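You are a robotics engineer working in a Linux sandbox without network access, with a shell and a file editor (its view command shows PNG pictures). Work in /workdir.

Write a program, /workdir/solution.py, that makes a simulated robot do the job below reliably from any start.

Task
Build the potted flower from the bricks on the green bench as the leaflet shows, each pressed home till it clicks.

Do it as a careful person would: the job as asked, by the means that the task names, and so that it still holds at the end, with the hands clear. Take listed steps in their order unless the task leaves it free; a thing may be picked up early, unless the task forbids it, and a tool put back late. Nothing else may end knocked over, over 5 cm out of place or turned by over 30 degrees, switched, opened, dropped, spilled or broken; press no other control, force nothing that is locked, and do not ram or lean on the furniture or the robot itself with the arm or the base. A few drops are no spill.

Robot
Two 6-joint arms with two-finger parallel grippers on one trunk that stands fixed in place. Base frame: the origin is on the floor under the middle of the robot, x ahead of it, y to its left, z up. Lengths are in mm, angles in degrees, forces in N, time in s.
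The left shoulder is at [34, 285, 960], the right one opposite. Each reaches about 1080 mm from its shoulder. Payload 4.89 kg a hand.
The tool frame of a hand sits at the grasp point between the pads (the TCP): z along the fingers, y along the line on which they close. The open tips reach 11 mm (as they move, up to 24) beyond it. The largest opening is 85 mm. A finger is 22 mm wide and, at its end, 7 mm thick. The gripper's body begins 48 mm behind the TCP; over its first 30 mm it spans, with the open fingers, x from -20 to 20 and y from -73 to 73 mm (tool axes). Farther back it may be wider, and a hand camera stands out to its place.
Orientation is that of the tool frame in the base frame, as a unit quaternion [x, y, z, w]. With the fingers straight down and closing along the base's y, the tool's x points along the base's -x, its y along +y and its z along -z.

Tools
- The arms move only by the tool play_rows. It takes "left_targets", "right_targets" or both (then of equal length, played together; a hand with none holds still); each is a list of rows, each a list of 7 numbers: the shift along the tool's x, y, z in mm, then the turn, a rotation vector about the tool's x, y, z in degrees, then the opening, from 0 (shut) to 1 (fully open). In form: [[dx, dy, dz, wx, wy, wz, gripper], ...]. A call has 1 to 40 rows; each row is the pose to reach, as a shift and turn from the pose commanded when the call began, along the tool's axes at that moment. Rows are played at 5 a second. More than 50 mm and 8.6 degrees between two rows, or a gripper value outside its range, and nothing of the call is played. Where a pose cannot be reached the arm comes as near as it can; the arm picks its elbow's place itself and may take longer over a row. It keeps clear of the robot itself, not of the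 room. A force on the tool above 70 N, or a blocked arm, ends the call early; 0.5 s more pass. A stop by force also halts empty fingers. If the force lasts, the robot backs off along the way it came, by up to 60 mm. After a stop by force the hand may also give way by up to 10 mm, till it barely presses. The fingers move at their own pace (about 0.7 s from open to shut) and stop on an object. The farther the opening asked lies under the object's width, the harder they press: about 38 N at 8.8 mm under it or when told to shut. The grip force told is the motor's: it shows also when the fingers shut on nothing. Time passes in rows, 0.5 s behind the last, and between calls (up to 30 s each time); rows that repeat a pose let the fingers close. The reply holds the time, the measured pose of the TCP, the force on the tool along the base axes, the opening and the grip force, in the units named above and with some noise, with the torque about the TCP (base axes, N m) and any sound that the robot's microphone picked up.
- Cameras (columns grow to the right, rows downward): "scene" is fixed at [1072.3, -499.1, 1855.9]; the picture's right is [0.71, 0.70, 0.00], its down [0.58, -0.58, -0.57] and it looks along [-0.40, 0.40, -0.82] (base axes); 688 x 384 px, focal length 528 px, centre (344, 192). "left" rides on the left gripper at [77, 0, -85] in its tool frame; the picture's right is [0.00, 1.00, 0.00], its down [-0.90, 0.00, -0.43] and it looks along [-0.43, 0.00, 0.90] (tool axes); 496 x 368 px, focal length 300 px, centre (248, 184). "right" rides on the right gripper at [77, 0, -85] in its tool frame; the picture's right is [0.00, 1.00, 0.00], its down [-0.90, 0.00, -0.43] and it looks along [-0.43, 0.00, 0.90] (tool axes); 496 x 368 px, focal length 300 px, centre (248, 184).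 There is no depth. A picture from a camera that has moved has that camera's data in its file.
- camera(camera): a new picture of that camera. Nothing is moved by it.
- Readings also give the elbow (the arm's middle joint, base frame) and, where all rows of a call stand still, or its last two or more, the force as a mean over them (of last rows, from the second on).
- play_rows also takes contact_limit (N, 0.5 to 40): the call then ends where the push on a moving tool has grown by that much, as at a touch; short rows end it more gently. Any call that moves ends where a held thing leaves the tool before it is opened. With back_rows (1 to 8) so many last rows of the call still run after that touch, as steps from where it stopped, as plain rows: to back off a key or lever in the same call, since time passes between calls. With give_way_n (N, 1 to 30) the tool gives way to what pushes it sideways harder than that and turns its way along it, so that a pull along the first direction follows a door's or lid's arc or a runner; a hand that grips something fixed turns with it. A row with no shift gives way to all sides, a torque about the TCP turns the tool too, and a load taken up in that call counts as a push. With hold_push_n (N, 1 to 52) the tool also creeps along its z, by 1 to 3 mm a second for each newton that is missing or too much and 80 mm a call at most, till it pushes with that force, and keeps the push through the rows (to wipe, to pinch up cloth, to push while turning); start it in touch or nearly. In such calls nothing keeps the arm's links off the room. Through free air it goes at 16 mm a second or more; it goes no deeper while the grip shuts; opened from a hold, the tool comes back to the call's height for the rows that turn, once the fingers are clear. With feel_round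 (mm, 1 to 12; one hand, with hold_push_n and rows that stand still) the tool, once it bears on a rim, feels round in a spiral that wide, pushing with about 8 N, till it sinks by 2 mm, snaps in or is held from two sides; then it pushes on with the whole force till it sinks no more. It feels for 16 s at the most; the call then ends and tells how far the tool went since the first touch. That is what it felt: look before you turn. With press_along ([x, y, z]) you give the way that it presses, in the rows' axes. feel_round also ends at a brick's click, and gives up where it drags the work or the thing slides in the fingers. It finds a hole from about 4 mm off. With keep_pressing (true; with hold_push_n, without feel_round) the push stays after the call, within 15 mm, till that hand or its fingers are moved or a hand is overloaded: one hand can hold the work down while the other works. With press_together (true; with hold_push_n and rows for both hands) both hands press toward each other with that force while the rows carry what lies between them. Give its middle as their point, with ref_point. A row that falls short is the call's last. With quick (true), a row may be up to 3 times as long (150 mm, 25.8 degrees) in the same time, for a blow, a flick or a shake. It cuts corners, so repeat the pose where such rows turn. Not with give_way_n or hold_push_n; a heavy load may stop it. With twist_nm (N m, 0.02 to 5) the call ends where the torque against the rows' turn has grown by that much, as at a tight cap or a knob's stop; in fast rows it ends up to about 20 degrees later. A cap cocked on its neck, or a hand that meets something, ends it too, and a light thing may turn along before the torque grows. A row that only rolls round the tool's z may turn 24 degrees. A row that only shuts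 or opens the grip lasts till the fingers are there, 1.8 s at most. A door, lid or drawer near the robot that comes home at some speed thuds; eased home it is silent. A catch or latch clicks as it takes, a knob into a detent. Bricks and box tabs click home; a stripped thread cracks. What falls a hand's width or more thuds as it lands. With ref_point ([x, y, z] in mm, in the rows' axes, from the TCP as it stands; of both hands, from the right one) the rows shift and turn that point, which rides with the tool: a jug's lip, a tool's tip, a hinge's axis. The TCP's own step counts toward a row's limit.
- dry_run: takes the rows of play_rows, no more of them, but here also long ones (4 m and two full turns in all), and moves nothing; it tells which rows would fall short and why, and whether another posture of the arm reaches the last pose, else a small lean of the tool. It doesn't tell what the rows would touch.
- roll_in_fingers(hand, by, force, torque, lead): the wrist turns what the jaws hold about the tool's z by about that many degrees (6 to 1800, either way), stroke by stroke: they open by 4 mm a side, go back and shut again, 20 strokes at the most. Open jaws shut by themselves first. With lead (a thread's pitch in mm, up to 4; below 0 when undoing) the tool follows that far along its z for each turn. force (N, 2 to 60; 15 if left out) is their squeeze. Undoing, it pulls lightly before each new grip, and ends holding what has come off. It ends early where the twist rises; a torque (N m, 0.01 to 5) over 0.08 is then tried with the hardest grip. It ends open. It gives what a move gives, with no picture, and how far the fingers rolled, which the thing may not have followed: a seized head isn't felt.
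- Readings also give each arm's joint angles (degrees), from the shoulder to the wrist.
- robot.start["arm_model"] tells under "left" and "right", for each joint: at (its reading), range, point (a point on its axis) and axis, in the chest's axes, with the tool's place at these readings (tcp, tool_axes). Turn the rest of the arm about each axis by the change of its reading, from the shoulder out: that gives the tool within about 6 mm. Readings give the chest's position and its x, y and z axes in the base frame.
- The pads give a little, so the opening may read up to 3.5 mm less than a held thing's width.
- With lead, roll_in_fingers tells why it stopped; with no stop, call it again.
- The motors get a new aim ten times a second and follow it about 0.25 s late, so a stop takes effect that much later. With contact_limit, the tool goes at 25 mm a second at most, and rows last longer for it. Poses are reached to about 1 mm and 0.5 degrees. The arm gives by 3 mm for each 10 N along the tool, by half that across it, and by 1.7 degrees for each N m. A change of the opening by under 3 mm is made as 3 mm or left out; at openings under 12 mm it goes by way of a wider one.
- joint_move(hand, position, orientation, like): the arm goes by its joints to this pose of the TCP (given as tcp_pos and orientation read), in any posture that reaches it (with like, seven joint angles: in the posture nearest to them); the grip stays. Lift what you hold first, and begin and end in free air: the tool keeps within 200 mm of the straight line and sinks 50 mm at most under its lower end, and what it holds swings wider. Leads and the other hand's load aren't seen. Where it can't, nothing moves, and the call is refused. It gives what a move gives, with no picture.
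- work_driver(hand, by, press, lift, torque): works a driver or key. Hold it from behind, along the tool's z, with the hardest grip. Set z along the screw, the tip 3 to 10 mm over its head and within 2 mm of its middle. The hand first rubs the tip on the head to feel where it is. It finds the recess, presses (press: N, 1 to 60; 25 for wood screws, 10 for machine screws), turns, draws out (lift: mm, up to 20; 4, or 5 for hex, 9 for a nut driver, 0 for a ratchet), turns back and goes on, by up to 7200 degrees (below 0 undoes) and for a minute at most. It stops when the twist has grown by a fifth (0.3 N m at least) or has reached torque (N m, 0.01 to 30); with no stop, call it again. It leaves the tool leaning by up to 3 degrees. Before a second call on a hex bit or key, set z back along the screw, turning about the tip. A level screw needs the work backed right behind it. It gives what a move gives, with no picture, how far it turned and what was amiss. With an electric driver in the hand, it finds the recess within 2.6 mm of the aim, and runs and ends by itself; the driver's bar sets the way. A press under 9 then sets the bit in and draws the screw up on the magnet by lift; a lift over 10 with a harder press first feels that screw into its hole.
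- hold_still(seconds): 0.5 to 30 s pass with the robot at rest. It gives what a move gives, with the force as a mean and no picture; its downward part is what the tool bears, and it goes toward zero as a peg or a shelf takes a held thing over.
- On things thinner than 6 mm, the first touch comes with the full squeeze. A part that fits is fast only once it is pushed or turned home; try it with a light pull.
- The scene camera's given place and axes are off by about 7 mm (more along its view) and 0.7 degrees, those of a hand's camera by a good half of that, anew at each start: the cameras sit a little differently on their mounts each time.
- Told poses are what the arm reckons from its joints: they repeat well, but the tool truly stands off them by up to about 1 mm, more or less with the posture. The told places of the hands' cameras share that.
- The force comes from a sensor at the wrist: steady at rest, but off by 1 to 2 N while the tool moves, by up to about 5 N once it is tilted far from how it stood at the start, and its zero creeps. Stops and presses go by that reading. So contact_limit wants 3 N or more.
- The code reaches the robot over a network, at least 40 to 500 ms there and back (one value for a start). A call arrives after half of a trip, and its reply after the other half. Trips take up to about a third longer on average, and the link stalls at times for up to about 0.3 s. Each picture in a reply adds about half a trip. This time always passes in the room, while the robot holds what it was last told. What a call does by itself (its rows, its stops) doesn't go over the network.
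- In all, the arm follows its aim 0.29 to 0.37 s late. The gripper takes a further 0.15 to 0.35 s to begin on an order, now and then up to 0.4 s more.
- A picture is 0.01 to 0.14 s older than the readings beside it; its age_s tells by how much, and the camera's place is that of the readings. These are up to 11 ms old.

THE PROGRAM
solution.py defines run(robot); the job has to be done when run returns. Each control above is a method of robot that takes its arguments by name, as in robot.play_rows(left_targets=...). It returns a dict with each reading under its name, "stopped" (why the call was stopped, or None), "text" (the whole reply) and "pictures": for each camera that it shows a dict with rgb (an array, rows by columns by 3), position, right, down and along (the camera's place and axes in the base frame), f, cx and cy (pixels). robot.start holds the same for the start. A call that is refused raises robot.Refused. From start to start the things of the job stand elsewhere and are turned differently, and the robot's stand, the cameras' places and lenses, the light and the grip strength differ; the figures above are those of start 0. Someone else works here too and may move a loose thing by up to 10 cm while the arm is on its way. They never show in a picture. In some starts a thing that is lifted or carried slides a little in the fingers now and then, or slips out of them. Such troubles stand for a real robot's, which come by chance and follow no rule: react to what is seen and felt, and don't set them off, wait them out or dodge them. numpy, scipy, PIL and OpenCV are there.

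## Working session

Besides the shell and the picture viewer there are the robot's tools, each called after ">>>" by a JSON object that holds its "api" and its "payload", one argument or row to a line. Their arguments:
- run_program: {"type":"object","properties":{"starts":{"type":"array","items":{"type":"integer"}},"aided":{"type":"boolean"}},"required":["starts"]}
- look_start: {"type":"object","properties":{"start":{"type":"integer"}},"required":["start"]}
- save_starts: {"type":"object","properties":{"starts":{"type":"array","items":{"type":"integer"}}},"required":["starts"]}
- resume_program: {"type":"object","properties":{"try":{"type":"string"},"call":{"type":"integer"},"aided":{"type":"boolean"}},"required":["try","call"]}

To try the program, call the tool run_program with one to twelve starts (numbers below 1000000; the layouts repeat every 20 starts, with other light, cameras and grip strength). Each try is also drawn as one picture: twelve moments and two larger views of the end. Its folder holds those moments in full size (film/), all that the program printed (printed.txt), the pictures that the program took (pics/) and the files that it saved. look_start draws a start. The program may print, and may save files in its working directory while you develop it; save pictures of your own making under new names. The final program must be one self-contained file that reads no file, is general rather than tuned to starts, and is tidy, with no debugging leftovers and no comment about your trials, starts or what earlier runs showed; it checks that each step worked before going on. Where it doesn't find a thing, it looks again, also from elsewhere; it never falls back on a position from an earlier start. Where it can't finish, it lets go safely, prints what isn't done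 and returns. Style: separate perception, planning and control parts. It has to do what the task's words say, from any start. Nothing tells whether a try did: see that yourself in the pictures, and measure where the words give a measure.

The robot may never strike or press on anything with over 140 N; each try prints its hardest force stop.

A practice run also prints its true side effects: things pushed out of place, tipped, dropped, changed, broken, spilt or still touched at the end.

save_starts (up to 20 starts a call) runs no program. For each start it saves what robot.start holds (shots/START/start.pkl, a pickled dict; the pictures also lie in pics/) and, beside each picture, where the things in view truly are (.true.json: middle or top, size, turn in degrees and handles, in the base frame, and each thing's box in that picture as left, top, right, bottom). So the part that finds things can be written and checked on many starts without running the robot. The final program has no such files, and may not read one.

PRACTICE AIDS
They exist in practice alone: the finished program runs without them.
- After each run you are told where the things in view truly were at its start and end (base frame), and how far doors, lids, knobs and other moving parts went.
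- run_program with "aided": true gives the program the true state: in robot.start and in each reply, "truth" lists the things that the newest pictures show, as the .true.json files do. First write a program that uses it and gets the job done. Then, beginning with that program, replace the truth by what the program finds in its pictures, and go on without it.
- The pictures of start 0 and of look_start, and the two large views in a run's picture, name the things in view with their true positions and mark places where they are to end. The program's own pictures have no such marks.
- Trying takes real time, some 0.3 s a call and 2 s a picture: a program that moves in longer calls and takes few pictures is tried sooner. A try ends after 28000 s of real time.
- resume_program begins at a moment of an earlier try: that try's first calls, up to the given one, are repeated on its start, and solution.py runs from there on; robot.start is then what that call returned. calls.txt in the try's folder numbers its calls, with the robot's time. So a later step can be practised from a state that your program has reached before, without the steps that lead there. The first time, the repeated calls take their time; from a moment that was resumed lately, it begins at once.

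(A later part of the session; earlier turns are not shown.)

```bash
cd /workdir; sed -n 1,300p src/e_job.py
```

```text
# ======================================================================================================
# The job
# ======================================================================================================

HOVER, TEST_LIFTS, MOST_PROUD = STUD_HEIGHT + 1.6, (7.0, 13.0), 2.5
WELL_AIMED, ON_BEVELS, MOST_HOPS = 0.5, STUD_HEIGHT - 1.1, 4
NUDGES = [(0, 0), (0, 0), (0.9, 0), (-0.9, 0), (0, 0.9), (0, -0.9), (1.8, 0), (-1.8, 0)]
SHARP_ENOUGH = 1.4
MOST_LOOKS, MOST_TROUBLES, MOST_ROUNDS = 12, 14, 40
CLICKED, SLID, NEITHER = range(3)


class Job:
    def __init__(self, robot):
        self.robot = robot
        self.top = Worktop()
        self.hands = {side: Hand(robot, side) for side in ARM_FOOT}
        self.hand = self.hands[BUILDER]
        self.held, self.held_is_seen = None, False
        self.held_width, self.held_opening = 0.0, 0.0
        self.early_pictures = []
        self.failed_grasps = []
        self.search_is_due, self.may_press = False, False

    # Moving and looking

    @property
    def room(self):
        return Room(self.top, self.hand.side)

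    def route(self, goal, opening=None):
        return self.room.route(self.hand.pose, goal, max(self.hand.opening, opening or 0), self.held)

    def travel(self, goal, opening=None):
        way = self.route(goal, opening)
        if way is None:
            raise Trouble("there is no clear way to the next place")
        self.hand.follow(way, opening)

    def switch_to(self, side):
        if side != self.hand.side:
            self.travel(PARKING[self.hand.side])
            self.hand = self.hands[side]

    def look(self):
        view, in_hand = self.hand.view(), []
        if self.held:
            found = held_pose(view, self.held)
            self.held_is_seen = found is not None
            self.held = Part(self.held.kind, found) if self.held_is_seen else self.held
            in_hand = moved([self.held], view.tool)
        self.top.take_in(view, in_hand)
        if self.early_pictures is not None:
            self.early_pictures.append((view.picture, view.opening))
        return view

    def look_from(self, tools):
        """Looks from the first of these poses that the builder can go to with room to spare; None if there is none."""
        self.switch_to(BUILDER)
        opening = None if self.held else FULL_OPENING
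        for tool in tools[self.room.gap(tools, FULL_OPENING, self.held) > 15][:15]:
            way = self.route(tool, opening)
            if way:
                self.hand.follow(way, opening)
                return self.look()
        return None

    def overview(self):
        arms = robot_balls({side: hand.pose for side, hand in self.hands.items()})
        return View(self.robot.camera(camera="scene")["pictures"]["scene"]).blind_to(arms)

    def examine(self, clue):
        """Looks closely, and from several sides if need be, at something that may be a missing part."""
        top, spot, eyes, outlines = self.top, clue.spot, [], []
        while len(eyes) < 4 and len(outlines) < 3:
            view = self.look_from(close_ups(spot, self.hand.pose, eyes))
            if view is None or clue.colour not in [kind.colour for kind in top.missing()]:
                return
            eyes.append(view.camera[:3, 3])
            outline = top.outline_near(view, clue.colour, spot)
            if outline:
                outlines.append(outline)
                spot = meeting_point(outlines, top.spot_behind(view, outline.middle))
            if not top.is_over_bench(spot) or not outlines and (len(eyes) > 1 or spot[2] < top.height + 15):
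                return
        if len(outlines) > 1:
            top.add_stray(outlines, clue.colour, spot)

    def search(self, is_found, lowest=0.0, clues_after=MOST_LOOKS):
        """Looks from one place after another till the test holds; tells whether it came to hold."""
        top, visited, examined = self.top, [], []
        for count in range(MOST_LOOKS):
            if is_found():
                return True
            wanted = [kind.colour for kind in top.missing()]
            clues = [clue for clue in top.clues if clue.colour in wanted and not any(
                clue.colour == old.colour and np.linalg.norm(clue.spot - old.spot) < 40 for old in examined)]
            if clues and count >= clues_after:
                examined.append(clues[-1])
                top.clues = [clue for clue in top.clues if clue is not clues[-1]]
                self.examine(clues[-1])
                continue
            if len(visited) in (4, 8) and not self.held:
                top.take_overview(self.overview())
                if self.route(PARKING[BUILDER]):
                    self.travel(PARKING[BUILDER])
                    top.take_overview(self.overview())
            view = self.look_from(vantages(top, self.hand.pose, visited, lowest))
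            if view is None:
                break
            visited.append(view.tool)
        return is_found()

    # Getting ready

    def prepare(self):
        top, overviews = self.top, [self.overview()]
        for hand in self.hands.values():
            hand.rise(max(0.0, top.height + ABOVE_LEAFLET + 90 - hand.height))
            hand.follow(glide(hand.side, hand.pose, PARKING[hand.side]), FULL_OPENING)
        overviews.append(self.overview())
        for view in overviews:
            top.note_bench(view)
        if not self.search(lambda: self.place_leaflet(overviews, 0.5 if len(self.early_pictures) < 4 else 0.25),
                           ABOVE_LEAFLET):
            print("The leaflet is nowhere in sight.")
        for view in overviews:
            top.take_overview(view)
        if not any(self.attempt(self.calibrate_camera) for _ in range(4)):
            raise Trouble("the base plate could not be seen well enough")
        top.loose, top.clues, top.looked[:] = [], [], 0
        for view in self.early_views():
            top.take_in(view)
        self.attempt(lambda: self.search(lambda: not top.missing(), clues_after=3))
        if self.place_leaflet(overviews, 0.25):
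            if max(leaflet_share(view, top.leaflet) for view in self.early_views()) > 0.15:
                top.leaflet_margin = np.array([20.0, 7.0, 10.0])
        self.early_pictures = None
        orient_base(top)

    def early_views(self):
        return (View(picture, self.hand.camera_fix, opening) for picture, opening in self.early_pictures)

    def place_leaflet(self, overviews, least_share):
        leaflet, share = find_leaflet([*overviews, *self.early_views()], self.top.height)
        if share > least_share:
            self.top.leaflet = leaflet
        return share > least_share

    def calibrate_camera(self):
        """Feels the bench's height, and learns from close views of the base plate how the camera sits."""
        top, hand, views = self.top, self.hand, []
        if self.search(lambda: top.base is not None):
            for tool in calibration_poses(top):
                if self.route(tool, FULL_OPENING):
                    self.travel(tool, FULL_OPENING)
                    views.append(self.look())
            self.feel_bench()
            hand.camera_fix = calibrate(views, top.base)
        if hand.camera_fix is None:
            top.base, top.looked[:] = None, 0
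            raise Trouble("the base plate does not show clearly")

    def feel_bench(self):
        """Touches one free spot after another till the two lowest agree on the bench's height."""
        top, hand, tried, heights = self.top, self.hand, [], []
        for spot in free_spots(top, 50, top.base[:3, 3])[:300]:
            tool = tool_pose(spot + (0, 0, tip_reach(0)), facing_yaw(BUILDER, spot))
            above = shifted(tool, (0, 0, LOOK_HEIGHT))
            if (len(tried) < 5 and all(np.linalg.norm(spot - other) > 60 for other in tried)
                    and self.room.gap_from_above([tool], 0)[0] > 15 and self.route(above)):
                tried.append(spot)
                self.travel(above, 0)
                if hand.feel(shifted(tool, (0, 0, -LIFT))):
                    heights = sorted([*heights, hand.height - tip_reach(hand.opening)])[:2]
                hand.move(above)
                print("   bench", spot, np.round(heights, 1))  # DEBUG
                if len(heights) == 2 and np.ptp(heights) < 2:
                    top.set_height(np.mean(heights))
                    return
        raise Trouble("the bench's height could not be felt")

    # Taking parts and setting them down

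    def pick(self, planned):
        """Takes a part, after a last look at it from close by."""
        self.switch_to(planned.side)
        top, hand, kind = self.top, self.hand, planned.part.kind
        self.failed_grasps.append(planned.tool)
        self.travel(shifted(planned.tool, (0, 0, LOOK_HEIGHT)), planned.opening)
        view = self.look()
        grasp = regrasp(top, planned)
        if grasp is None:
            top.doubt(planned.part)
            raise Trouble(f"the {kind} is not as it was")
        top.loose.remove(grasp.part)
        top.add_clue(kind.colour, grasp.part.middle)
        self.lower_fingers(grasp, hand.as_seen_in(view, grasp.tool))
        hand.set_fingers(0)
        if not grasp.width - 4 < hand.opening < grasp.breadth + 3:
            hand.set_fingers(grasp.opening)
            raise Trouble(f"the fingers did not close on the {kind}")
        self.held, self.held_width, self.held_opening = as_held(grasp), max(grasp.width, hand.opening), hand.opening
        if is_on_plant(top, grasp.part) and not self.comes_off_plant():
            self.let_go()
            self.may_press = True
            raise Trouble(f"the {kind} sticks to the plant")
        self.failed_grasps.pop()
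        top.clues.pop()
        hand.rise(LIFT)

    def lower_fingers(self, grasp, tool):
        """Brings the open fingers down beside a part; for a low grip they feel for the bench."""
        hand = self.hand
        hand.move(shifted(tool, (0, 0, 24)), within=0.8)
        if fingertip_height(grasp.tool, grasp.width) < self.top.height + 2:
            lengthening = (tip_reach(grasp.width) - tip_reach(hand.opening)) * -tool[2, 2]
            expected = tool[2, 3] - lengthening - (fingertip_height(grasp.tool, grasp.width) - self.top.height)
            if not hand.feel(shifted(tool, (0, 0, -7 - lengthening))) or abs(hand.height - expected) > 3.5:
                raise Trouble(f"the fingers did not reach the bench beside the {grasp.part.kind}")
            hand.move(shifted(tool, (0, 0, hand.height - expected)), within=0.4)
        elif hand.feel(tool):
            raise Trouble(f"a finger met something on the way down to the {grasp.part.kind}")

    def check_hold(self):
        if self.hand.opening < self.held_opening - 2.5:
            raise Trouble(f"the fingers have lost their hold on the {self.held.kind}")

    def sticks_to_plant(self):
        """Raises the held part bit by bit; if the plant comes along, sets both down again."""
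        hand, start, views = self.hand, self.hand.pose, [self.hand.view()]
        for height in TEST_LIFTS:
            hand.rise(height)
            views.append(hand.view())
            if plant_came_along(*views[-2:], self.top, self.held):
                hand.feel(shifted(start, (0, 0, -LIFT - 5)))
                return True
        return False

    def comes_off_plant(self):
        """Lifts the held part off the plant; one that has caught on the wrong studs is pried off."""
        top, hand = self.top, self.hand
        if not self.sticks_to_plant():
            return True
        if lies_in_slot(top, moved([self.held], hand.pose)[0]):
            return False
        print(f"Prying the {self.held.kind} off the plant.")
        hand.pry(prying_poses(top, hand.side, hand.pose, self.held, self.held_width))
        return not self.sticks_to_plant()

    def let_go(self):
        self.hand.set_fingers(self.held_width + OPENING_SPARE)
        self.held = None

    def leave_part(self):
        """Lets go of the held part where it is, and looks how it has come to lie."""
        part = moved([self.held], self.hand.pose)[0]
        self.let_go()
        self.top.hint(part.middle, 80)
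        self.top.add_clue(part.kind.colour, part.middle)
        self.search_is_due = True
        self.hand.rise(LOOK_HEIGHT)
        self.look()

    def find_landing(self):
        """The nearest place to set the held part down, with its studs as near to upright as the arm allows."""
        hand, held = self.hand, self.held
        for tilt, _ in [*righting_tilts(held), (0, 0)]:
            tools = islice(landings(self.top, hand.side, held, self.held_width, hand.pose, tilt), 30)
            _, tool = lowest_landing(self.room, hand.pose, tools, hand.opening, held)
            if tool is not None:
                return tool
        raise Trouble(f"there is no place to put the {held.kind} down")

    def set_down(self, tool):
        """Sets the held part down on the bench with the tool about at this pose, or elsewhere if it is not free."""
        top, hand = self.top, self.hand
        for is_last in (False, False, True):
            spot = np.append(carry(tool, self.held.middle)[:2], top.height)
            self.travel(shifted(tool, (0, 0, LIFT)))
            self.look()
            tool = landing(self.held, self.held_width, spot, *yaw_and_tilt(tool))
            if is_last or self.room.gap_from_above([tool], self.held_width + OPENING_SPARE, self.held, 0)[0] > 1:
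                is_borne = hand.feel(shifted(tool, (0, 0, top.height - fingertip_height(tool, self.held_width) - 8)))
                self.check_hold()
                if is_borne and (is_last or hand.height < tool[2, 3] + 4.5):
                    self.leave_part()
                    return
                hand.move(shifted(tool, (0, 0, LIFT + max(0.0, hand.height - tool[2, 3]))))
            top.cluttered |= cells_near(spot, 25)
            tool = self.find_landing()
        raise Trouble(f"the {self.held.kind} finds no bench under it")

    # Setting parts in

    def aim(self):
        """Brings the held part over its slot and looks; gives the tool's pose with the part pressed home."""
        top, hand = self.top, self.hand
```

```bash
cd /workdir; sed -n 300,545p src/e_job.py
```

```text
        top, hand = self.top, self.hand
        for _ in range(5):
            options = seatings(top, top.built, self.held, self.held_width)
            if not options:
                raise Trouble(f"the {self.held.kind} cannot be set in as it is held")
            turn, tool, _ = min(options, key=lambda option: awkwardness(*option[1:])
                                + turn_between(hand.pose, option[1]) / 150)
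            self.travel(shifted(tool, (0, 0, LIFT)))
            view = self.look()
            if not self.held_is_seen or not is_held_square(self.held):
                raise Trouble(f"the {self.held.kind} has slid in the fingers")
            if top.plant_is_fresh:
                seated = seat_pose(view, top, moved([self.held], view.tool)) @ turn @ inverse(self.held.pose)
                if distance(seated, tool) < 8 and turn_between(seated, tool) < 5:
                    return hand.as_seen_in(view, seated)
            elif not self.search(lambda: top.plant_is_fresh):
                break
        raise Trouble("the plant cannot be made out")

    def lower_onto_studs(self, seated):
        """Comes down beside any neighbour, closes up to it, and feels for the studs till it rests squarely on them."""
        hand, aside = self.hand, neighbour_clearance(self.top)
        hand.move(shifted(seated, aside + (0, 0, LIFT)))
        if hand.feel(shifted(seated, aside + (0, 0, HOVER))):
            raise Trouble(f"the {self.held.kind} met something above its slot")
        for _ in range(MOST_HOPS):
            hand.move(shifted(seated, (0, 0, HOVER)), within=0.25)
            if not hand.feel(shifted(seated, (0, 0, -2)), 4):
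                raise Trouble(f"the {self.held.kind} did not meet the studs")
            miss = (hand.pose - seated)[:3, 3]
            print(f"   touch {miss.round(1)}")  # DEBUG
            if np.hypot(*miss[:2]) < WELL_AIMED or miss[2] < ON_BEVELS:
                break
        self.check_hold()

    def press_in(self, seated):
        """One try at pressing the held part home; tells whether it clicked, slid in the fingers, or did neither."""
        hand = self.hand
        hand.click_heights = []
        self.lower_onto_studs(seated)
        print(f"   first {hand.height - seated[2, 3]:.1f}")  # DEBUG
        for _ in range(2):
            if not hand.press_home(seated[2, 3], *push_range(self.top.built)):
                print(f"   slid {hand.height - seated[2, 3]:.1f} {np.round(np.array(hand.click_heights) - seated[2, 3], 1)}")  # DEBUG
                return SLID
            print(f"   end {hand.height - seated[2, 3]:.1f} {np.round(np.array(hand.click_heights) - seated[2, 3], 1)}")  # DEBUG
            if hand.has_clicked_at(seated[2, 3]):
                return CLICKED
        return NEITHER

    def set_in(self):
        """Presses the held part home in the next slot; one that slides or sticks is left there for the fingertips."""
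        self.may_press = True
        for nudge in NUDGES:
            seated = self.aim() @ pose((*nudge, 0))
            outcome = self.press_in(seated)
            if outcome == CLICKED:
                self.let_go()
                self.hand.move(shifted(seated, (0, 0, LOOK_HEIGHT)))
                self.count_in(MOST_PROUD)
                return
            has_sunk = self.hand.height < seated[2, 3] + HOME_WITHIN
            if outcome == SLID or self.sticks_to_plant():
                self.leave_part()
                return
            if has_sunk:
                raise Trouble(f"the {self.held.kind} has slid in the fingers")
            self.hand.move(shifted(seated, (0, 0, LIFT)))
        raise Trouble(f"the {self.held.kind} does not find the studs")

    def press_with_fingertips(self, number):
        """Presses on top of a slot's part, and feels whether it has gone down all the way."""
        self.switch_to(BUILDER)
        hand = self.hand
        hand.click_heights, tools = [], pressing_poses(self.top, number, hand.pose)
        self.travel(shifted(tools[0], (0, 0, LIFT)), 0)
        for tool in tools:
            hand.move(shifted(tool, (0, 0, hand.height - tool[2, 3])))
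            if hand.feel(shifted(tool, (0, 0, -3))) and hand.height < tool[2, 3] + 2 * STUD_HEIGHT:
                hand.press_home(tool[2, 3], *push_range(number))
            is_down = abs(hand.height - tool[2, 3]) < HOME_WITHIN
            print(f"   fingertips {hand.height - tool[2, 3]:.1f} {np.round(np.array(hand.click_heights) - tool[2, 3], 1)}")  # DEBUG
            hand.rise(12)
            if is_down and hand.has_clicked_at(tool[2, 3]):
                break
        hand.move(shifted(tools[0], (0, 0, LOOK_HEIGHT)), FULL_OPENING)
        if not is_down:
            self.look()
            raise Trouble(f"the {SLOTS[number].kind} does not go home")

    def count_in(self, most_proud):
        """Counts the next slot as filled, unless views of the plant show it empty or its part standing too high."""
        top, number, slot, eyes, denials = self.top, self.top.built, SLOTS[self.top.built], [], 0
        top.built += 1
        view = self.look()
        while view and denials < 2:
            part, match = part_in_slot(view, top.base, number)
            print("   confirm", top.plant_is_fresh, np.round(match, 2), (part.pose - top.plant[-1].pose)[2, 3].round(1))  # DEBUG
            if top.plant_is_fresh and is_borne_out(match):
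                if part.pose[2, 3] < top.plant[-1].pose[2, 3] + most_proud:
                    break
                top.built -= 1
                top.loose.append(part)
                raise Trouble(f"the {slot.kind} stands too high")
            denials += top.plant_is_fresh and match.edges < 0.55
            eyes.append(view.camera[:3, 3])
            view = len(eyes) < 3 and self.look_from(close_ups(part.middle, self.hand.pose, eyes))
        if denials > 1:
            top.hint(top.base[:3, 3], 130)
            top.built -= 1
            raise Trouble(f"the {slot.kind} is not in its slot")
        print(f"Step {slot.step}: the {slot.kind} is pressed home.")

    # The order of work

    def transfer(self, parts):
        """Brings one of these parts, or one in their way, to where the builder can take it; False if it cannot."""
        plan = best_transfer(self.top, parts, {**PARKING, self.hand.side: self.hand.pose}, self.failed_grasps)
        if plan:
            print(f"Moving the {plan.grasp.part.kind} to where it is easier to take.")
            print("  ", round(plan.cost, 1), plan.grasp.side, tuple(plan.grasp.style), plan.grasp.part.middle.round(), plan.grasp.part.pose[:3, 2].round(2), plan.landing[:3, 3].round(), np.round(yaw_and_tilt(plan.landing)))  # DEBUG
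            self.pick(plan.grasp)
            self.set_down(plan.landing)
        return plan is not None

    def tidy(self):
        """Deals with a part that lies awkwardly, while the plant is not yet in the way; False if there is none."""
        top = self.top
        handy = [part for part in top.loose if is_handy(top, part, part)]
        awkward = [part for part in top.loose if part not in handy and part.kind in top.short_of(handy)]
        if self.transfer(awkward):
            return True
        for part in awkward:
            if part.blur > SHARP_ENOUGH:
                part.blur = SHARP_ENOUGH
                self.look_from(close_ups(part.middle, self.hand.pose, []))
                return True
        return False

    def fetch(self, candidates):
        """Sets one of these parts in the next slot or, if none can be taken for that, brings one to hand."""
        top = self.top
        options = [(cost + discredit(grasp, self.failed_grasps), grasp) for part in candidates
                   for cost, grasp in direct_grasps(top, part, top.built, top.parts(part))]
        if options:
            self.pick(min(options, key=itemgetter(0))[1])
            self.set_in()
        elif not self.transfer(candidates):
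            for part in candidates:
                top.doubt(part)
            top.looked *= 0.5
            top.caution *= 0.6
            raise Trouble(f"no {(candidates or [SLOTS[top.built]])[0].kind} can be taken")

    def advance(self, may_tidy):
        """Does the next useful thing; whatever lies loose on the plant comes first."""
        top, kind = self.top, SLOTS[self.top.built].kind
        if self.search_is_due or not any(part.kind == kind for part in top.loose):
            top.suspect_plant()
            self.search(lambda: not top.missing(), clues_after=1)
            self.search_is_due = False
        strays = [part for part in top.loose if is_on_plant(top, part)]
        unpressed = [part for part in strays if self.may_press and lies_in_slot(top, part)]
        if unpressed:
            self.may_press = False
            self.press_with_fingertips(top.built)
            top.loose.remove(unpressed[0])
            self.count_in(np.inf)
        elif strays or not (may_tidy and self.tidy()):
            self.fetch(strays or [part for part in top.loose if part.kind == kind])

    def recover(self):
        """Leaves the hand empty and in free air."""
        top, hand = self.top, self.hand
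        hand.rest(1.0)
        if self.held and hand.opening < self.held_width - 9:
            print(f"The {self.held.kind} has slipped out of the fingers.")
            print("  ", hand.pose[:3, 3].round())  # DEBUG
            top.hint(hand.pose[:3, 3], 150)
            self.held = None
        if self.held:
            self.held_opening = hand.opening
            self.look()
            if is_on_plant(top, moved([self.held], hand.pose)[0]) and self.sticks_to_plant():
                self.leave_part()
        if self.room.gap([hand.pose], hand.opening, self.held, 0)[0] < 20 or hand.height < top.height + 120:
            hand.rise(LIFT)
        if self.held:
            self.set_down(self.find_landing())

    def attempt(self, step):
        """Runs a step and tells whether it went without trouble; after trouble it clears up as far as it can."""
        for is_first, action in ((True, step), (False, self.recover), (False, self.recover), (False, self.recover)):
            try:
                action()
                return is_first
            except SETBACKS as trouble:
                print(f"Trouble: {trouble}.")
                if not isinstance(trouble, Trouble): print("CRASH", __import__("traceback").format_exc())  # DEBUG
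                self.search_is_due = True
        if self.held:
            raise Trouble(f"the {self.held.kind} cannot be put down")
        return False

    def build(self):
        top = self.top
        self.prepare()
        while top.built < len(SLOTS):
            built, troubles, top.caution, top.cluttered[:] = top.built, 0, 1.0, False
            for count in range(MOST_ROUNDS):
                may_tidy = troubles < MOST_TROUBLES / 2 and count < MOST_ROUNDS / 2
                troubles += not self.attempt(lambda: self.advance(may_tidy))
                if top.built != built or troubles == MOST_TROUBLES:
                    break
            if top.built == built:
                raise Trouble(f"the {SLOTS[built].kind} of step {SLOTS[built].step} could not be set in")
        if self.hands[BUILDER].has_heard_pop:
            print("A joint may have sprung, so the flower gets a last press from the top.")
            self.press_with_fingertips(len(SLOTS) - 1)

    def withdraw(self):
        """Lets go of anything still held, as low as it will go, and takes the arm out of the way."""
        hand = self.hand
        if self.held:
            hand.feel(shifted(hand.pose, (0, 0, max(-115.0, self.top.height - hand.height))))
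            self.let_go()
            hand.rise(LOOK_HEIGHT)
        self.travel(PARKING[hand.side])


def run(robot):
    job = Job(robot)
    try:
        job.build()
        print("The potted flower is built.")
    except SETBACKS as trouble:
        if not isinstance(trouble, Trouble): print("CRASH", __import__("traceback").format_exc())  # DEBUG
        left = ", ".join(f"{slot.kind} (step {slot.step})" for slot in SLOTS[job.top.built:])
        print(f"Not finished: {trouble}. Still to be set in: {left or 'nothing'}.")
    try:
        job.withdraw()
    except SETBACKS as trouble:
        print(f"The arm could not be parked: {trouble}.")
```

```bash
cd /workdir; sed -n 66,140p src/b_see.py; grep -n "CAMERA_MOUNT\|\.tool\b\|View(" src/*.py; cat dev/common.py; ls shots | head -50
```

```text
        mask = np.zeros(self.rgb.shape[:2], np.uint8)
        for corners in solids:
            if carry(inverse(self.camera), corners)[:, 2].max() > 10:
                hull = cv2.convexHull(np.int32(np.clip(self.project(corners) - 0.5, -1e4, 1e4) * 8))
                cv2.fillConvexPoly(mask, hull, 1, shift=3)
        return mask > 0

    def silhouette(self, parts):
        return self.cover(carry(part.pose, solid) for part in parts for solid in solid_model(part.kind))

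    @cached_property
    def open_field(self):
        """A mask of the pixels that are neither on the border nor behind the hand's own fingers."""
        mask = np.zeros(self.rgb.shape[:2], np.uint8)
        mask[3:-3, 3:-3] = 1
        if self.opening is not None:
            balls = np.vstack(hand_balls(round(self.opening)))
            local = carry(inverse(CAMERA_MOUNT @ self.fix), balls[:, :3])
            for middle, radius in zip(local, balls[:, 3]):
                if middle[2] > 2 * radius:
                    spot = tuple(int(value) for value in self.pinhole(middle))
                    cv2.circle(mask, spot, int(self.focal * (1.25 * radius + self.doubt) / middle[2]), 0, -1)
        return mask > 0

    @cached_property
    def smooth(self):
        return cv2.GaussianBlur(self.rgb, (0, 0), 0.7)

    @cached_property
    def labels(self):
        """A colour name for each pixel, judged against the bench round it to cancel light and colour cast."""
        image = cv2.GaussianBlur(self.rgb, (0, 0), 1.0)
        hue, saturation, value = cv2.split(cv2.cvtColor(image / 255, cv2.COLOR_RGB2HSV))
        bench = (hue > 70) & (hue < 190) & (saturation > 0.08) & (saturation < 0.42) & (value > 0.2)
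        usual = np.median(image[bench], 0) if bench.sum() > 500 else BENCH_COLOUR
        for _ in range(2):
            weighted = np.dstack([image, np.ones_like(hue)]) * bench[..., None]
            local = cv2.GaussianBlur(cv2.resize(weighted, None, fx=0.125, fy=0.125, interpolation=cv2.INTER_AREA),
                                     (0, 0), 4)
            local = cv2.resize((local[..., :3] + 0.02 * usual) / (local[..., 3:] + 0.02), tuple(self.size))
            hue, saturation, value = cv2.split(cv2.cvtColor(image / local * BENCH_COLOUR / 150, cv2.COLOR_RGB2HSV))
            bench = (hue > 95) & (hue < 175) & (saturation > 0.115) & (saturation < 0.36) & (value > 0.4)
        hue = (hue + 40) % 360 - 40
        pale = saturation < 0.115
        tests = {"bench": bench,
                 "white": (saturation < 0.2) & (value > 1.15),
                 "black": ((saturation < 0.38) & (value < 0.45)) | (pale & (value < 0.7)),
                 "grey": pale,
                 "red": (hue < 11) & (saturation > 0.2),
                 "orange": (hue < 34) & (saturation > 0.25),
                 "yellow": (hue > 34) & (hue < 65) & (saturation > 0.3),
                 "green": (hue > 105) & (hue < 165) & (saturation > 0.36),
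                 "blue": (hue > 200) & (hue < 255)}
        return np.select(list(tests.values()), [LABELS[name] for name in tests]).astype(np.uint8)

    def shows(self, *colours):
        return np.any([self.labels == LABELS[colour] for colour in colours], 0) & self.open_field

    @cached_property
    def slopes(self):
        return [cv2.Sobel(self.smooth, cv2.CV_32F, 1 - axis, axis, scale=0.125) for axis in (0, 1)]

    @cached_property
    def noise(self):
        """The colour slope (levels for each pixel) that grain alone makes."""
        return max(0.8, float(np.median(np.linalg.norm(self.slopes[0][::3, ::3], axis=2))))

    @cached_property
    def grain(self):
        """Edge directions as complex numbers of doubled angle: size 1 on a clear edge, 0 on plain ground."""
        x, y = self.slopes
        xx, yy, xy = (cv2.GaussianBlur((a * b).sum(2), (0, 0), 0.8) for a, b in ((x, x), (y, y), (x, y)))
        return np.complex64((xx - yy + 2j * xy) / (xx + yy + (4 * self.noise) ** 2) * self.open_field)

    def blind_to(self, balls):
src/a_model.py:96:CAMERA_MOUNT = np.array([[0, -0.90251, -0.43067, 76.9], [1, 0, 0, 0], [0, -0.43067, 0.90251, -84.3], [0, 0, 0, 1]])
src/b_see.py:37:        return self.told @ inverse(CAMERA_MOUNT)
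src/b_see.py:83:            local = carry(inverse(CAMERA_MOUNT @ self.fix), balls[:, :3])
src/b_see3.py:188:    group, expected, mask = [Part(held.kind, np.eye(4))], view.tool @ held.pose, colour_mask(view, held.kind.colour)
src/b_see3.py:189:    pivot, sliding = view.tool @ pose(held.middle), (5, 1, 4, 0.5, 6, 0.7)
src/b_see3.py:206:    return inverse(view.tool) @ best.part.pose if best.edges > 0.6 else None
src/b_see3.py:222:        return judge(view, moved(model, frame), moved([held], view.tool)).edges
src/b_see3.py:225:    frame = find_near(before, model, top.base, 15, (-6, 0, 6), moved([held], before.tool), before.spread)
src/b_see3.py:226:    lifted = after.tool @ inverse(before.tool) @ frame
src/c_plan.py:192:    gains = np.concatenate([well_seen(np.float32(batch @ CAMERA_MOUNT), points) @ interest[chosen]
src/c_plan.py:199:    sight = carry(CAMERA_MOUNT, np.outer((190, 260, 340), (0, -0.17, 1)))
src/c_plan.py:203:    lines = (tools @ CAMERA_MOUNT)[:, :3, 3] - spot
src/c_plan.py:250:            options += zip(group, room.gap_from_above([grasp.tool for grasp in group], opening))
src/c_plan.py:260:                if (width == grasp.width and distance(tool, grasp.tool) < 12 and turn_between(tool, grasp.tool) < 12
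src/c_plan.py:268:    part = moved([grasp.part], inverse(grasp.tool))[0]
src/c_plan.py:274:    return 4 * sum(distance(grasp.tool, tool) < 15 and turn_between(grasp.tool, tool) < 8 for tool in failed)
src/c_plan.py:357:                yield (min(awkwardness(*way[1:]) for way in ways) + awkwardness(grasp.tool, AMPLE_GAP)
src/c_plan.py:464:    slant = abs(grasp.tool[:3, 1] @ grasp.part.pose[:3, 2])
src/c_plan.py:502:        if room.route(starts[grasp.side], shifted(grasp.tool, (0, 0, LOOK_HEIGHT)), FULL_OPENING):
src/c_plan.py:503:            tools = landings(top, grasp.side, held, grasp.width, grasp.tool, tilt, part)
src/c_plan.py:505:            extra, tool = lowest_landing(room, shifted(grasp.tool, (0, 0, LIFT)), tools, grasp.width, held)
src/c_plan.py:513:        return Room(top, grasp.side, parts).gap_from_above([grasp.tool], grasp.opening)[0]
src/c_plan.py:518:            hand = carry(grasp.tool, [(0, 0, 0), (0, 0, -100), CAMERA_MOUNT[:3, 3]])
src/d_control.py:44:        return View(self.robot.camera(camera=self.side)["pictures"][self.side], self.camera_fix, self.opening)
src/d_control.py:48:        return self.pose @ inverse(view.tool) @ tool
src/e_job.py:53:            in_hand = moved([self.held], view.tool)
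src/e_job.py:72:        return View(self.robot.camera(camera="scene")["pictures"]["scene"]).blind_to(arms)
src/e_job.py:113:            visited.append(view.tool)
src/e_job.py:144:        return (View(picture, self.hand.camera_fix, opening) for picture, opening in self.early_pictures)
src/e_job.py:191:        self.failed_grasps.append(planned.tool)
src/e_job.py:192:        self.travel(shifted(planned.tool, (0, 0, LOOK_HEIGHT)), planned.opening)
src/e_job.py:200:        self.lower_fingers(grasp, hand.as_seen_in(view, grasp.tool))
src/e_job.py:218:        if fingertip_height(grasp.tool, grasp.width) < self.top.height + 2:
src/e_job.py:220:            expected = tool[2, 3] - lengthening - (fingertip_height(grasp.tool, grasp.width) - self.top.height)
src/e_job.py:312:                seated = seat_pose(view, top, moved([self.held], view.tool)) @ turn @ inverse(self.held.pose)
import pickle,json,sys,time,os
for _f in ('a_model','b_see','b_see2','b_see3','c_plan','d_control','e_job'):
    exec(compile(open(f'/workdir/src/{_f}.py').read(),f'/workdir/src/{_f}.py','exec'))
from mont import mont
np.set_printoptions(suppress=True,precision=2,linewidth=200)
NAMES={'blue base plate':BASE,'orange two-by-four brick':POT,'black two-by-four building plate':SOIL,'green two-by-two brick':STEM,'green two-by-six building plate':LEAVES,'red two-by-four brick':LONG_PETAL,'red two-by-two brick':SHORT_PETAL,'yellow two-by-two brick':HEART,'white two-by-two building tile':CAP}
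def parts_of(truth): return [Part(NAMES[t['name']],level_pose(*t['centre'][:2],t['foot_top_z'][0],t['yaw'])) for t in truth if t['name'] in NAMES]
PAL=np.uint8([(255,0,255),(150,190,160),(128,128,128),(255,255,255),(0,0,0),(0,0,220),(0,128,255),(0,230,230),(0,120,0),(220,60,0)])
def lab(v):
    im=PAL[v.labels].copy(); im[~v.open_field]//=2; return im
def draw(v,groups,k=2,others=()):
    im=cv2.resize(np.uint8(v.rgb[...,::-1]),None,fx=k,fy=k,interpolation=cv2.INTER_CUBIC)
    for g in groups:
        p,_,_=visible_edges(v,g,[o for o in others if o not in g]); u=v.project(p); u=u[v.look_up(v.open_field,u)]
        for x,y in (u*k).astype(int): im[y:y+2,x:x+2]=(255,255,0)
    return im
def state(run,i):
    d=pickle.load(open(f'/tmp/st_{run}_{i}.pkl','rb')); top=Worktop(); top.__dict__.update(d['top']); P=lambda p:Part(Kind(*p[0]),p[1])
    top.loose=[P(p) for p in top.loose]; top.clues=[Clue(*c) for c in top.clues]; d['held']=d['held'] and P(d['held']); return top,d
def view_of(L,i,fix=None):
    j=i; side=L['calls'][i][1]['camera']
    while L['calls'][j][0]=='camera': j-=1
    return View(L['calls'][i][2]['pictures'][side],fix,L['calls'][j][2][side+'_width'])
0
1
10
11
12
13
14
15
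16
17
18
19
2
3
4
5
6
7
8
9
```

>>> {"api": "save_starts", "payload": {
  "starts": [9320,9321,9322,9300,9340,20001,20002,20003,20004,20005,31006,31007,31008,31009,31010,442011,442012,442013,442014,442015]
}}

```text
shots/9320: start.pkl, pics/000_scene.true.json, pics/000_right.true.json, pics/000_left.true.json
shots/9321: start.pkl, pics/000_scene.true.json, pics/000_right.true.json, pics/000_left.true.json
shots/9322: start.pkl, pics/000_scene.true.json, pics/000_right.true.json, pics/000_left.true.json
shots/9300: start.pkl, pics/000_scene.true.json, pics/000_right.true.json, pics/000_left.true.json
shots/9340: start.pkl, pics/000_scene.true.json, pics/000_right.true.json, pics/000_left.true.json
shots/20001: start.pkl, pics/000_scene.true.json, pics/000_right.true.json, pics/000_left.true.json
shots/20002: start.pkl, pics/000_scene.true.json, pics/000_right.true.json, pics/000_left.true.json
shots/20003: start.pkl, pics/000_scene.true.json, pics/000_right.true.json, pics/000_left.true.json
shots/20004: start.pkl, pics/000_scene.true.json, pics/000_right.true.json, pics/000_left.true.json
shots/20005: start.pkl, pics/000_scene.true.json, pics/000_right.true.json, pics/000_left.true.json
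shots/31006: start.pkl, pics/000_scene.true.json, pics/000_right.true.json, pics/000_left.true.json
shots/31007: start.pkl, pics/000_scene.true.json, pics/000_right.true.json, pics/000_left.true.json
shots/31008: start.pkl, pics/000_scene.true.json, pics/000_right.true.json, pics/000_left.true.json
shots/31009: start.pkl, pics/000_scene.true.json, pics/000_right.true.json, pics/000_left.true.json
shots/31010: start.pkl, pics/000_scene.true.json, pics/000_right.true.json, pics/000_left.true.json
shots/442011: start.pkl, pics/000_scene.true.json, pics/000_right.true.json, pics/000_left.true.json
shots/442012: start.pkl, pics/000_scene.true.json, pics/000_right.true.json, pics/000_left.true.json
shots/442013: start.pkl, pics/000_scene.true.json, pics/000_right.true.json, pics/000_left.true.json
shots/442014: start.pkl, pics/000_scene.true.json, pics/000_right.true.json, pics/000_left.true.json
shots/442015: start.pkl, pics/000_scene.true.json, pics/000_right.true.json, pics/000_left.true.json
```

```bash
cd /workdir; cat src/b_see2.py; sed -n 170,260p src/b_see3.py
```

```text
@lru_cache(maxsize=None)
def leaflet_probes():
    """Points in the leaflet's frame, with what each earns if it shows paper and if it shows bench."""
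    half, lean = LEAFLET_WIDTH / 2, pose(turn=(-LEAFLET_LEAN, 0, 0))
    across, up = np.linspace(25 - half, half - 25, 12), np.linspace(25, LEAFLET_HEIGHT - 25, 7)
    rows = [(*carry(lean, (x, 0, z)), 0.5, -0.5) for x in across[::2] for z in up[1::2]]
    for gap in (4, 10, 22):
        rows += [(*carry(lean, (x, 0, gap)), 1, -1) for x in across]
        rows += [(x, -gap, 0, -1, 1) for x in across]
        for side in (-1, 1):
            rows += [(*carry(lean, (side * (half - gap), 0, z)), 1, -1) for z in up]
            rows += [(*carry(lean, (side * (half + gap), 0, z)), -0.5, 0.3) for z in up]
    return np.array(rows, np.float32)


def leaflet_scores(view, trials, bench):
    """How well each trial (x, y, yaw of the leaflet's lower edge) parts paper from bench, up to 1."""
    probes = leaflet_probes()
    foot, turn = trials[:, :2] @ (1, 1j), np.exp(1j * np.radians(trials[:, 2]))
    flat = foot[:, None] + turn[:, None] * (probes[:, :2] @ (1, 1j))
    pixels = view.project(np.stack([flat.real, flat.imag, np.broadcast_to(probes[:, 2] + bench, flat.shape)], -1))
    earned = (view.look_up(view.shows("white", "grey"), pixels) @ probes[:, 3]
              + view.look_up(view.shows("bench"), pixels) @ probes[:, 4])
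    eye = (view.camera[:2, 3] @ (1, 1j) - foot) / turn
    height, lean = view.camera[2, 3] - bench, np.radians(LEAFLET_LEAN)
    facing = (height * np.sin(lean) - eye.imag * np.cos(lean)) / np.hypot(np.abs(eye), height)
    return earned * np.clip(facing / 0.35, 0, 1) / np.maximum(probes[:, 3:].max(1), 0).sum()


def leaflet_share(view, leaflet):
    return leaflet_scores(view, np.array([[*leaflet[:2, 3], heading(leaflet[:3, 0])]]), leaflet[2, 3])[0]


def find_leaflet(views, bench):
    """The leaflet's pose and the largest share of its outline that one view bears out."""
    def scores(trials):
        return sum(leaflet_scores(view, trials, bench) * (0.3 if view.opening is None else 1) for view in views)

    seeds = []
    for view in views:
        border = grown(opened(view.shows("white", "grey"), 3), 5) & view.shows("bench")
        seeds.append(view.on_level(np.argwhere(border)[:, ::-1], bench)[:, :2])
    seeds = np.unique(np.round(np.vstack(seeds) / 20), axis=0) * 20
    seeds = seeds[np.linalg.norm(seeds, axis=1) < 1500]
    if not len(seeds):
        return None, 0.0
    batches = [np.c_[seeds, np.full(len(seeds), yaw)] for yaw in range(0, 360, 6)]
    best = np.vstack(batches)[np.concatenate([scores(batch) for batch in batches]).argmax()]
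    for shift, turn in ((12, 2.0), (5, 1.0), (2, 0.4)):
        ticks = np.arange(-4, 5)
        trials = best + np.stack(np.meshgrid(ticks * shift, ticks * shift, ticks * turn), -1).reshape(-1, 3)
        best = trials[scores(trials).argmax()]
    leaflet = level_pose(*best[:2], bench, best[2])
    return leaflet, max(leaflet_share(view, leaflet) for view in views)
    views, fits = [outline.view for outline in outlines], []
    for kind in kinds:
        for frame in poses_in_outlines(outlines, kind, spot, bench, others):
            part = Part(kind, frame)
            part = Part(kind, settle(views, [Part(kind, np.eye(4))], frame, (4,) * 3 + (8,) * 3, others,
                                     pose(part.middle), (7, 5) + FINE_REACHES))
            matches = [judge_loose(view, part, others) for view in views]
            covered = [grown(outline.view.silhouette([part]), 2)[outline.patch].mean() for outline in outlines]
            if part.lowest > bench - 3 and not any(clash(part, other) for other in others):
                fits.append(Fit(part, *np.mean(matches, 0)[:2], np.mean(covered), 1.0))
    best = max(fits, key=merit, default=None)
    if best is None or best.edges < 0.55 or best.filled < 0.6 or best.covered < 0.85:
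        return None
    return levelled(best.part, bench)


def held_pose(view, held):
    """Where the part truly sits between the fingers (tool frame), or None if it does not show there."""
    group, expected, mask = [Part(held.kind, np.eye(4))], view.tool @ held.pose, colour_mask(view, held.kind.colour)
    pivot, sliding = view.tool @ pose(held.middle), (5, 1, 4, 0.5, 6, 0.7)

    def fit(guess, spread, reaches=FINE_REACHES):
        part = Part(held.kind, settle([view], group, guess, spread, pivot=pivot, reaches=reaches))
        return weigh(view, part, mask, view.open_field, ())

    def search(pitch):
        trials = [pivot @ pose((x, 0, z), (0, pitch, 0)) @ inverse(pivot) @ expected
                  for x in range(-18, 19, 3) for z in range(-6, 16, 3)]
        return fit(sweep(view, group, trials, shift_grid(3, 1.5)), sliding)

    firm, loose = fit(expected, (3, 1, 0.4, 0.3, 0.4, 0.5)), fit(expected, sliding, (7, 5) + FINE_REACHES)
    has_slid = distance(firm.part.pose, loose.part.pose) > 1.2 or turn_between(firm.part.pose, loose.part.pose) > 1.2
    best = loose if loose.edges > firm.edges + (0.0 if has_slid else 0.05) else firm
    if max(firm.edges, loose.edges) < 0.75:
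        fits = [search(pitch) for pitch in range(-30, 31, 6)]
        best = max([best, *(other for other in fits if other.covered > best.covered - 0.03)], key=merit)
    return inverse(view.tool) @ best.part.pose if best.edges > 0.6 else None


def seat_pose(view, top, held):
    """Where the next part belongs. The plant may lean a little, so only its top layers are gone by."""
    place, model = SLOTS[top.built].place, assembly(np.eye(4), top.built)
    upper = [part for part in model if part.pose[2, 3] + part.kind.height > place[2, 3] - BRICK - 2]
    lower = moved([part for part in model if part not in upper], top.base)
    seat = settle([view], upper, top.base, (1.5, 1.5, 0.4, 0.3, 0.3, 1), held + lower,
                  pose(carry(top.base, place[:3, 3])), FINE_REACHES[1:]) @ place
    return level_pose(*seat[:3, 3], heading(seat[:3, 0]))


def plant_came_along(before, after, top, held):
    """Whether the plant has left its place between two views, for which the hand rose with the held part."""
    def support(view, frame):
        return judge(view, moved(model, frame), moved([held], view.tool)).edges

    model = assembly(np.eye(4), top.built)
    frame = find_near(before, model, top.base, 15, (-6, 0, 6), moved([held], before.tool), before.spread)
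    lifted = after.tool @ inverse(before.tool) @ frame
    print("   stick", np.round([support(before, frame), support(after, frame), support(after, lifted)], 2))  # DEBUG
    return support(after, frame) < max(support(after, lifted), 0.8 * support(before, frame), 0.55)


def part_in_slot(view, base, number):
    """A slot's part as it shows in the view, and how well it shows."""
    *below, part = assembly(base, number + 1)
    part = Part(part.kind, settle([view], [Part(part.kind, np.eye(4))], part.pose, (0.7, 0.7, 3, 1, 1, 0.7), below,
                                  pose(part.middle), (7, 5) + FINE_REACHES))
    return part, judge(view, [part], below)


def perched(view, kind, plant):
    """The ways for a part to stand on one of the plant's top layers, judged by edges that are not the plant's."""
    rest, group, base = view.beyond(plant), [Part(kind, np.eye(4))], plant[0].pose
    for level in sorted({round(part.pose[2, 3] + part.kind.top) for part in plant})[-3:]:
        frame = find_near(rest, group, shifted(base, (0, 0, level - 0.5 - base[2, 3])), 45,
                          np.arange(0, kind.symmetry, 7.5))
        part = Part(kind, settle([view], group, frame, (3, 3, 1.5, 3, 3, 3), plant))
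        match = judge_loose(rest, part, plant)
        if (match.edges > 0.68 and match.colour > 0.45 and match.seen > 0.25
                and is_over(part, plant, 6) and not any(clash(part, other) for other in plant)):
            yield part


def is_borne_out(match):
    return match.edges > 0.7 and match.colour > 0.45 and match.seen > 0.5


def calibrate(views, base):
    """How the camera truly sits against its told place, from close views of the bare base plate; None if unsure."""
    plate = [Part(BASE, np.eye(4))]
    fits = [(view, find_near(view, plate, base, 18, range(-6, 7, 3), spread=ANY_HEIGHT)) for view in views]
    fits = [(view, fit) for view, fit in fits if judge(view, moved(plate, fit)).edges > 0.65]
```

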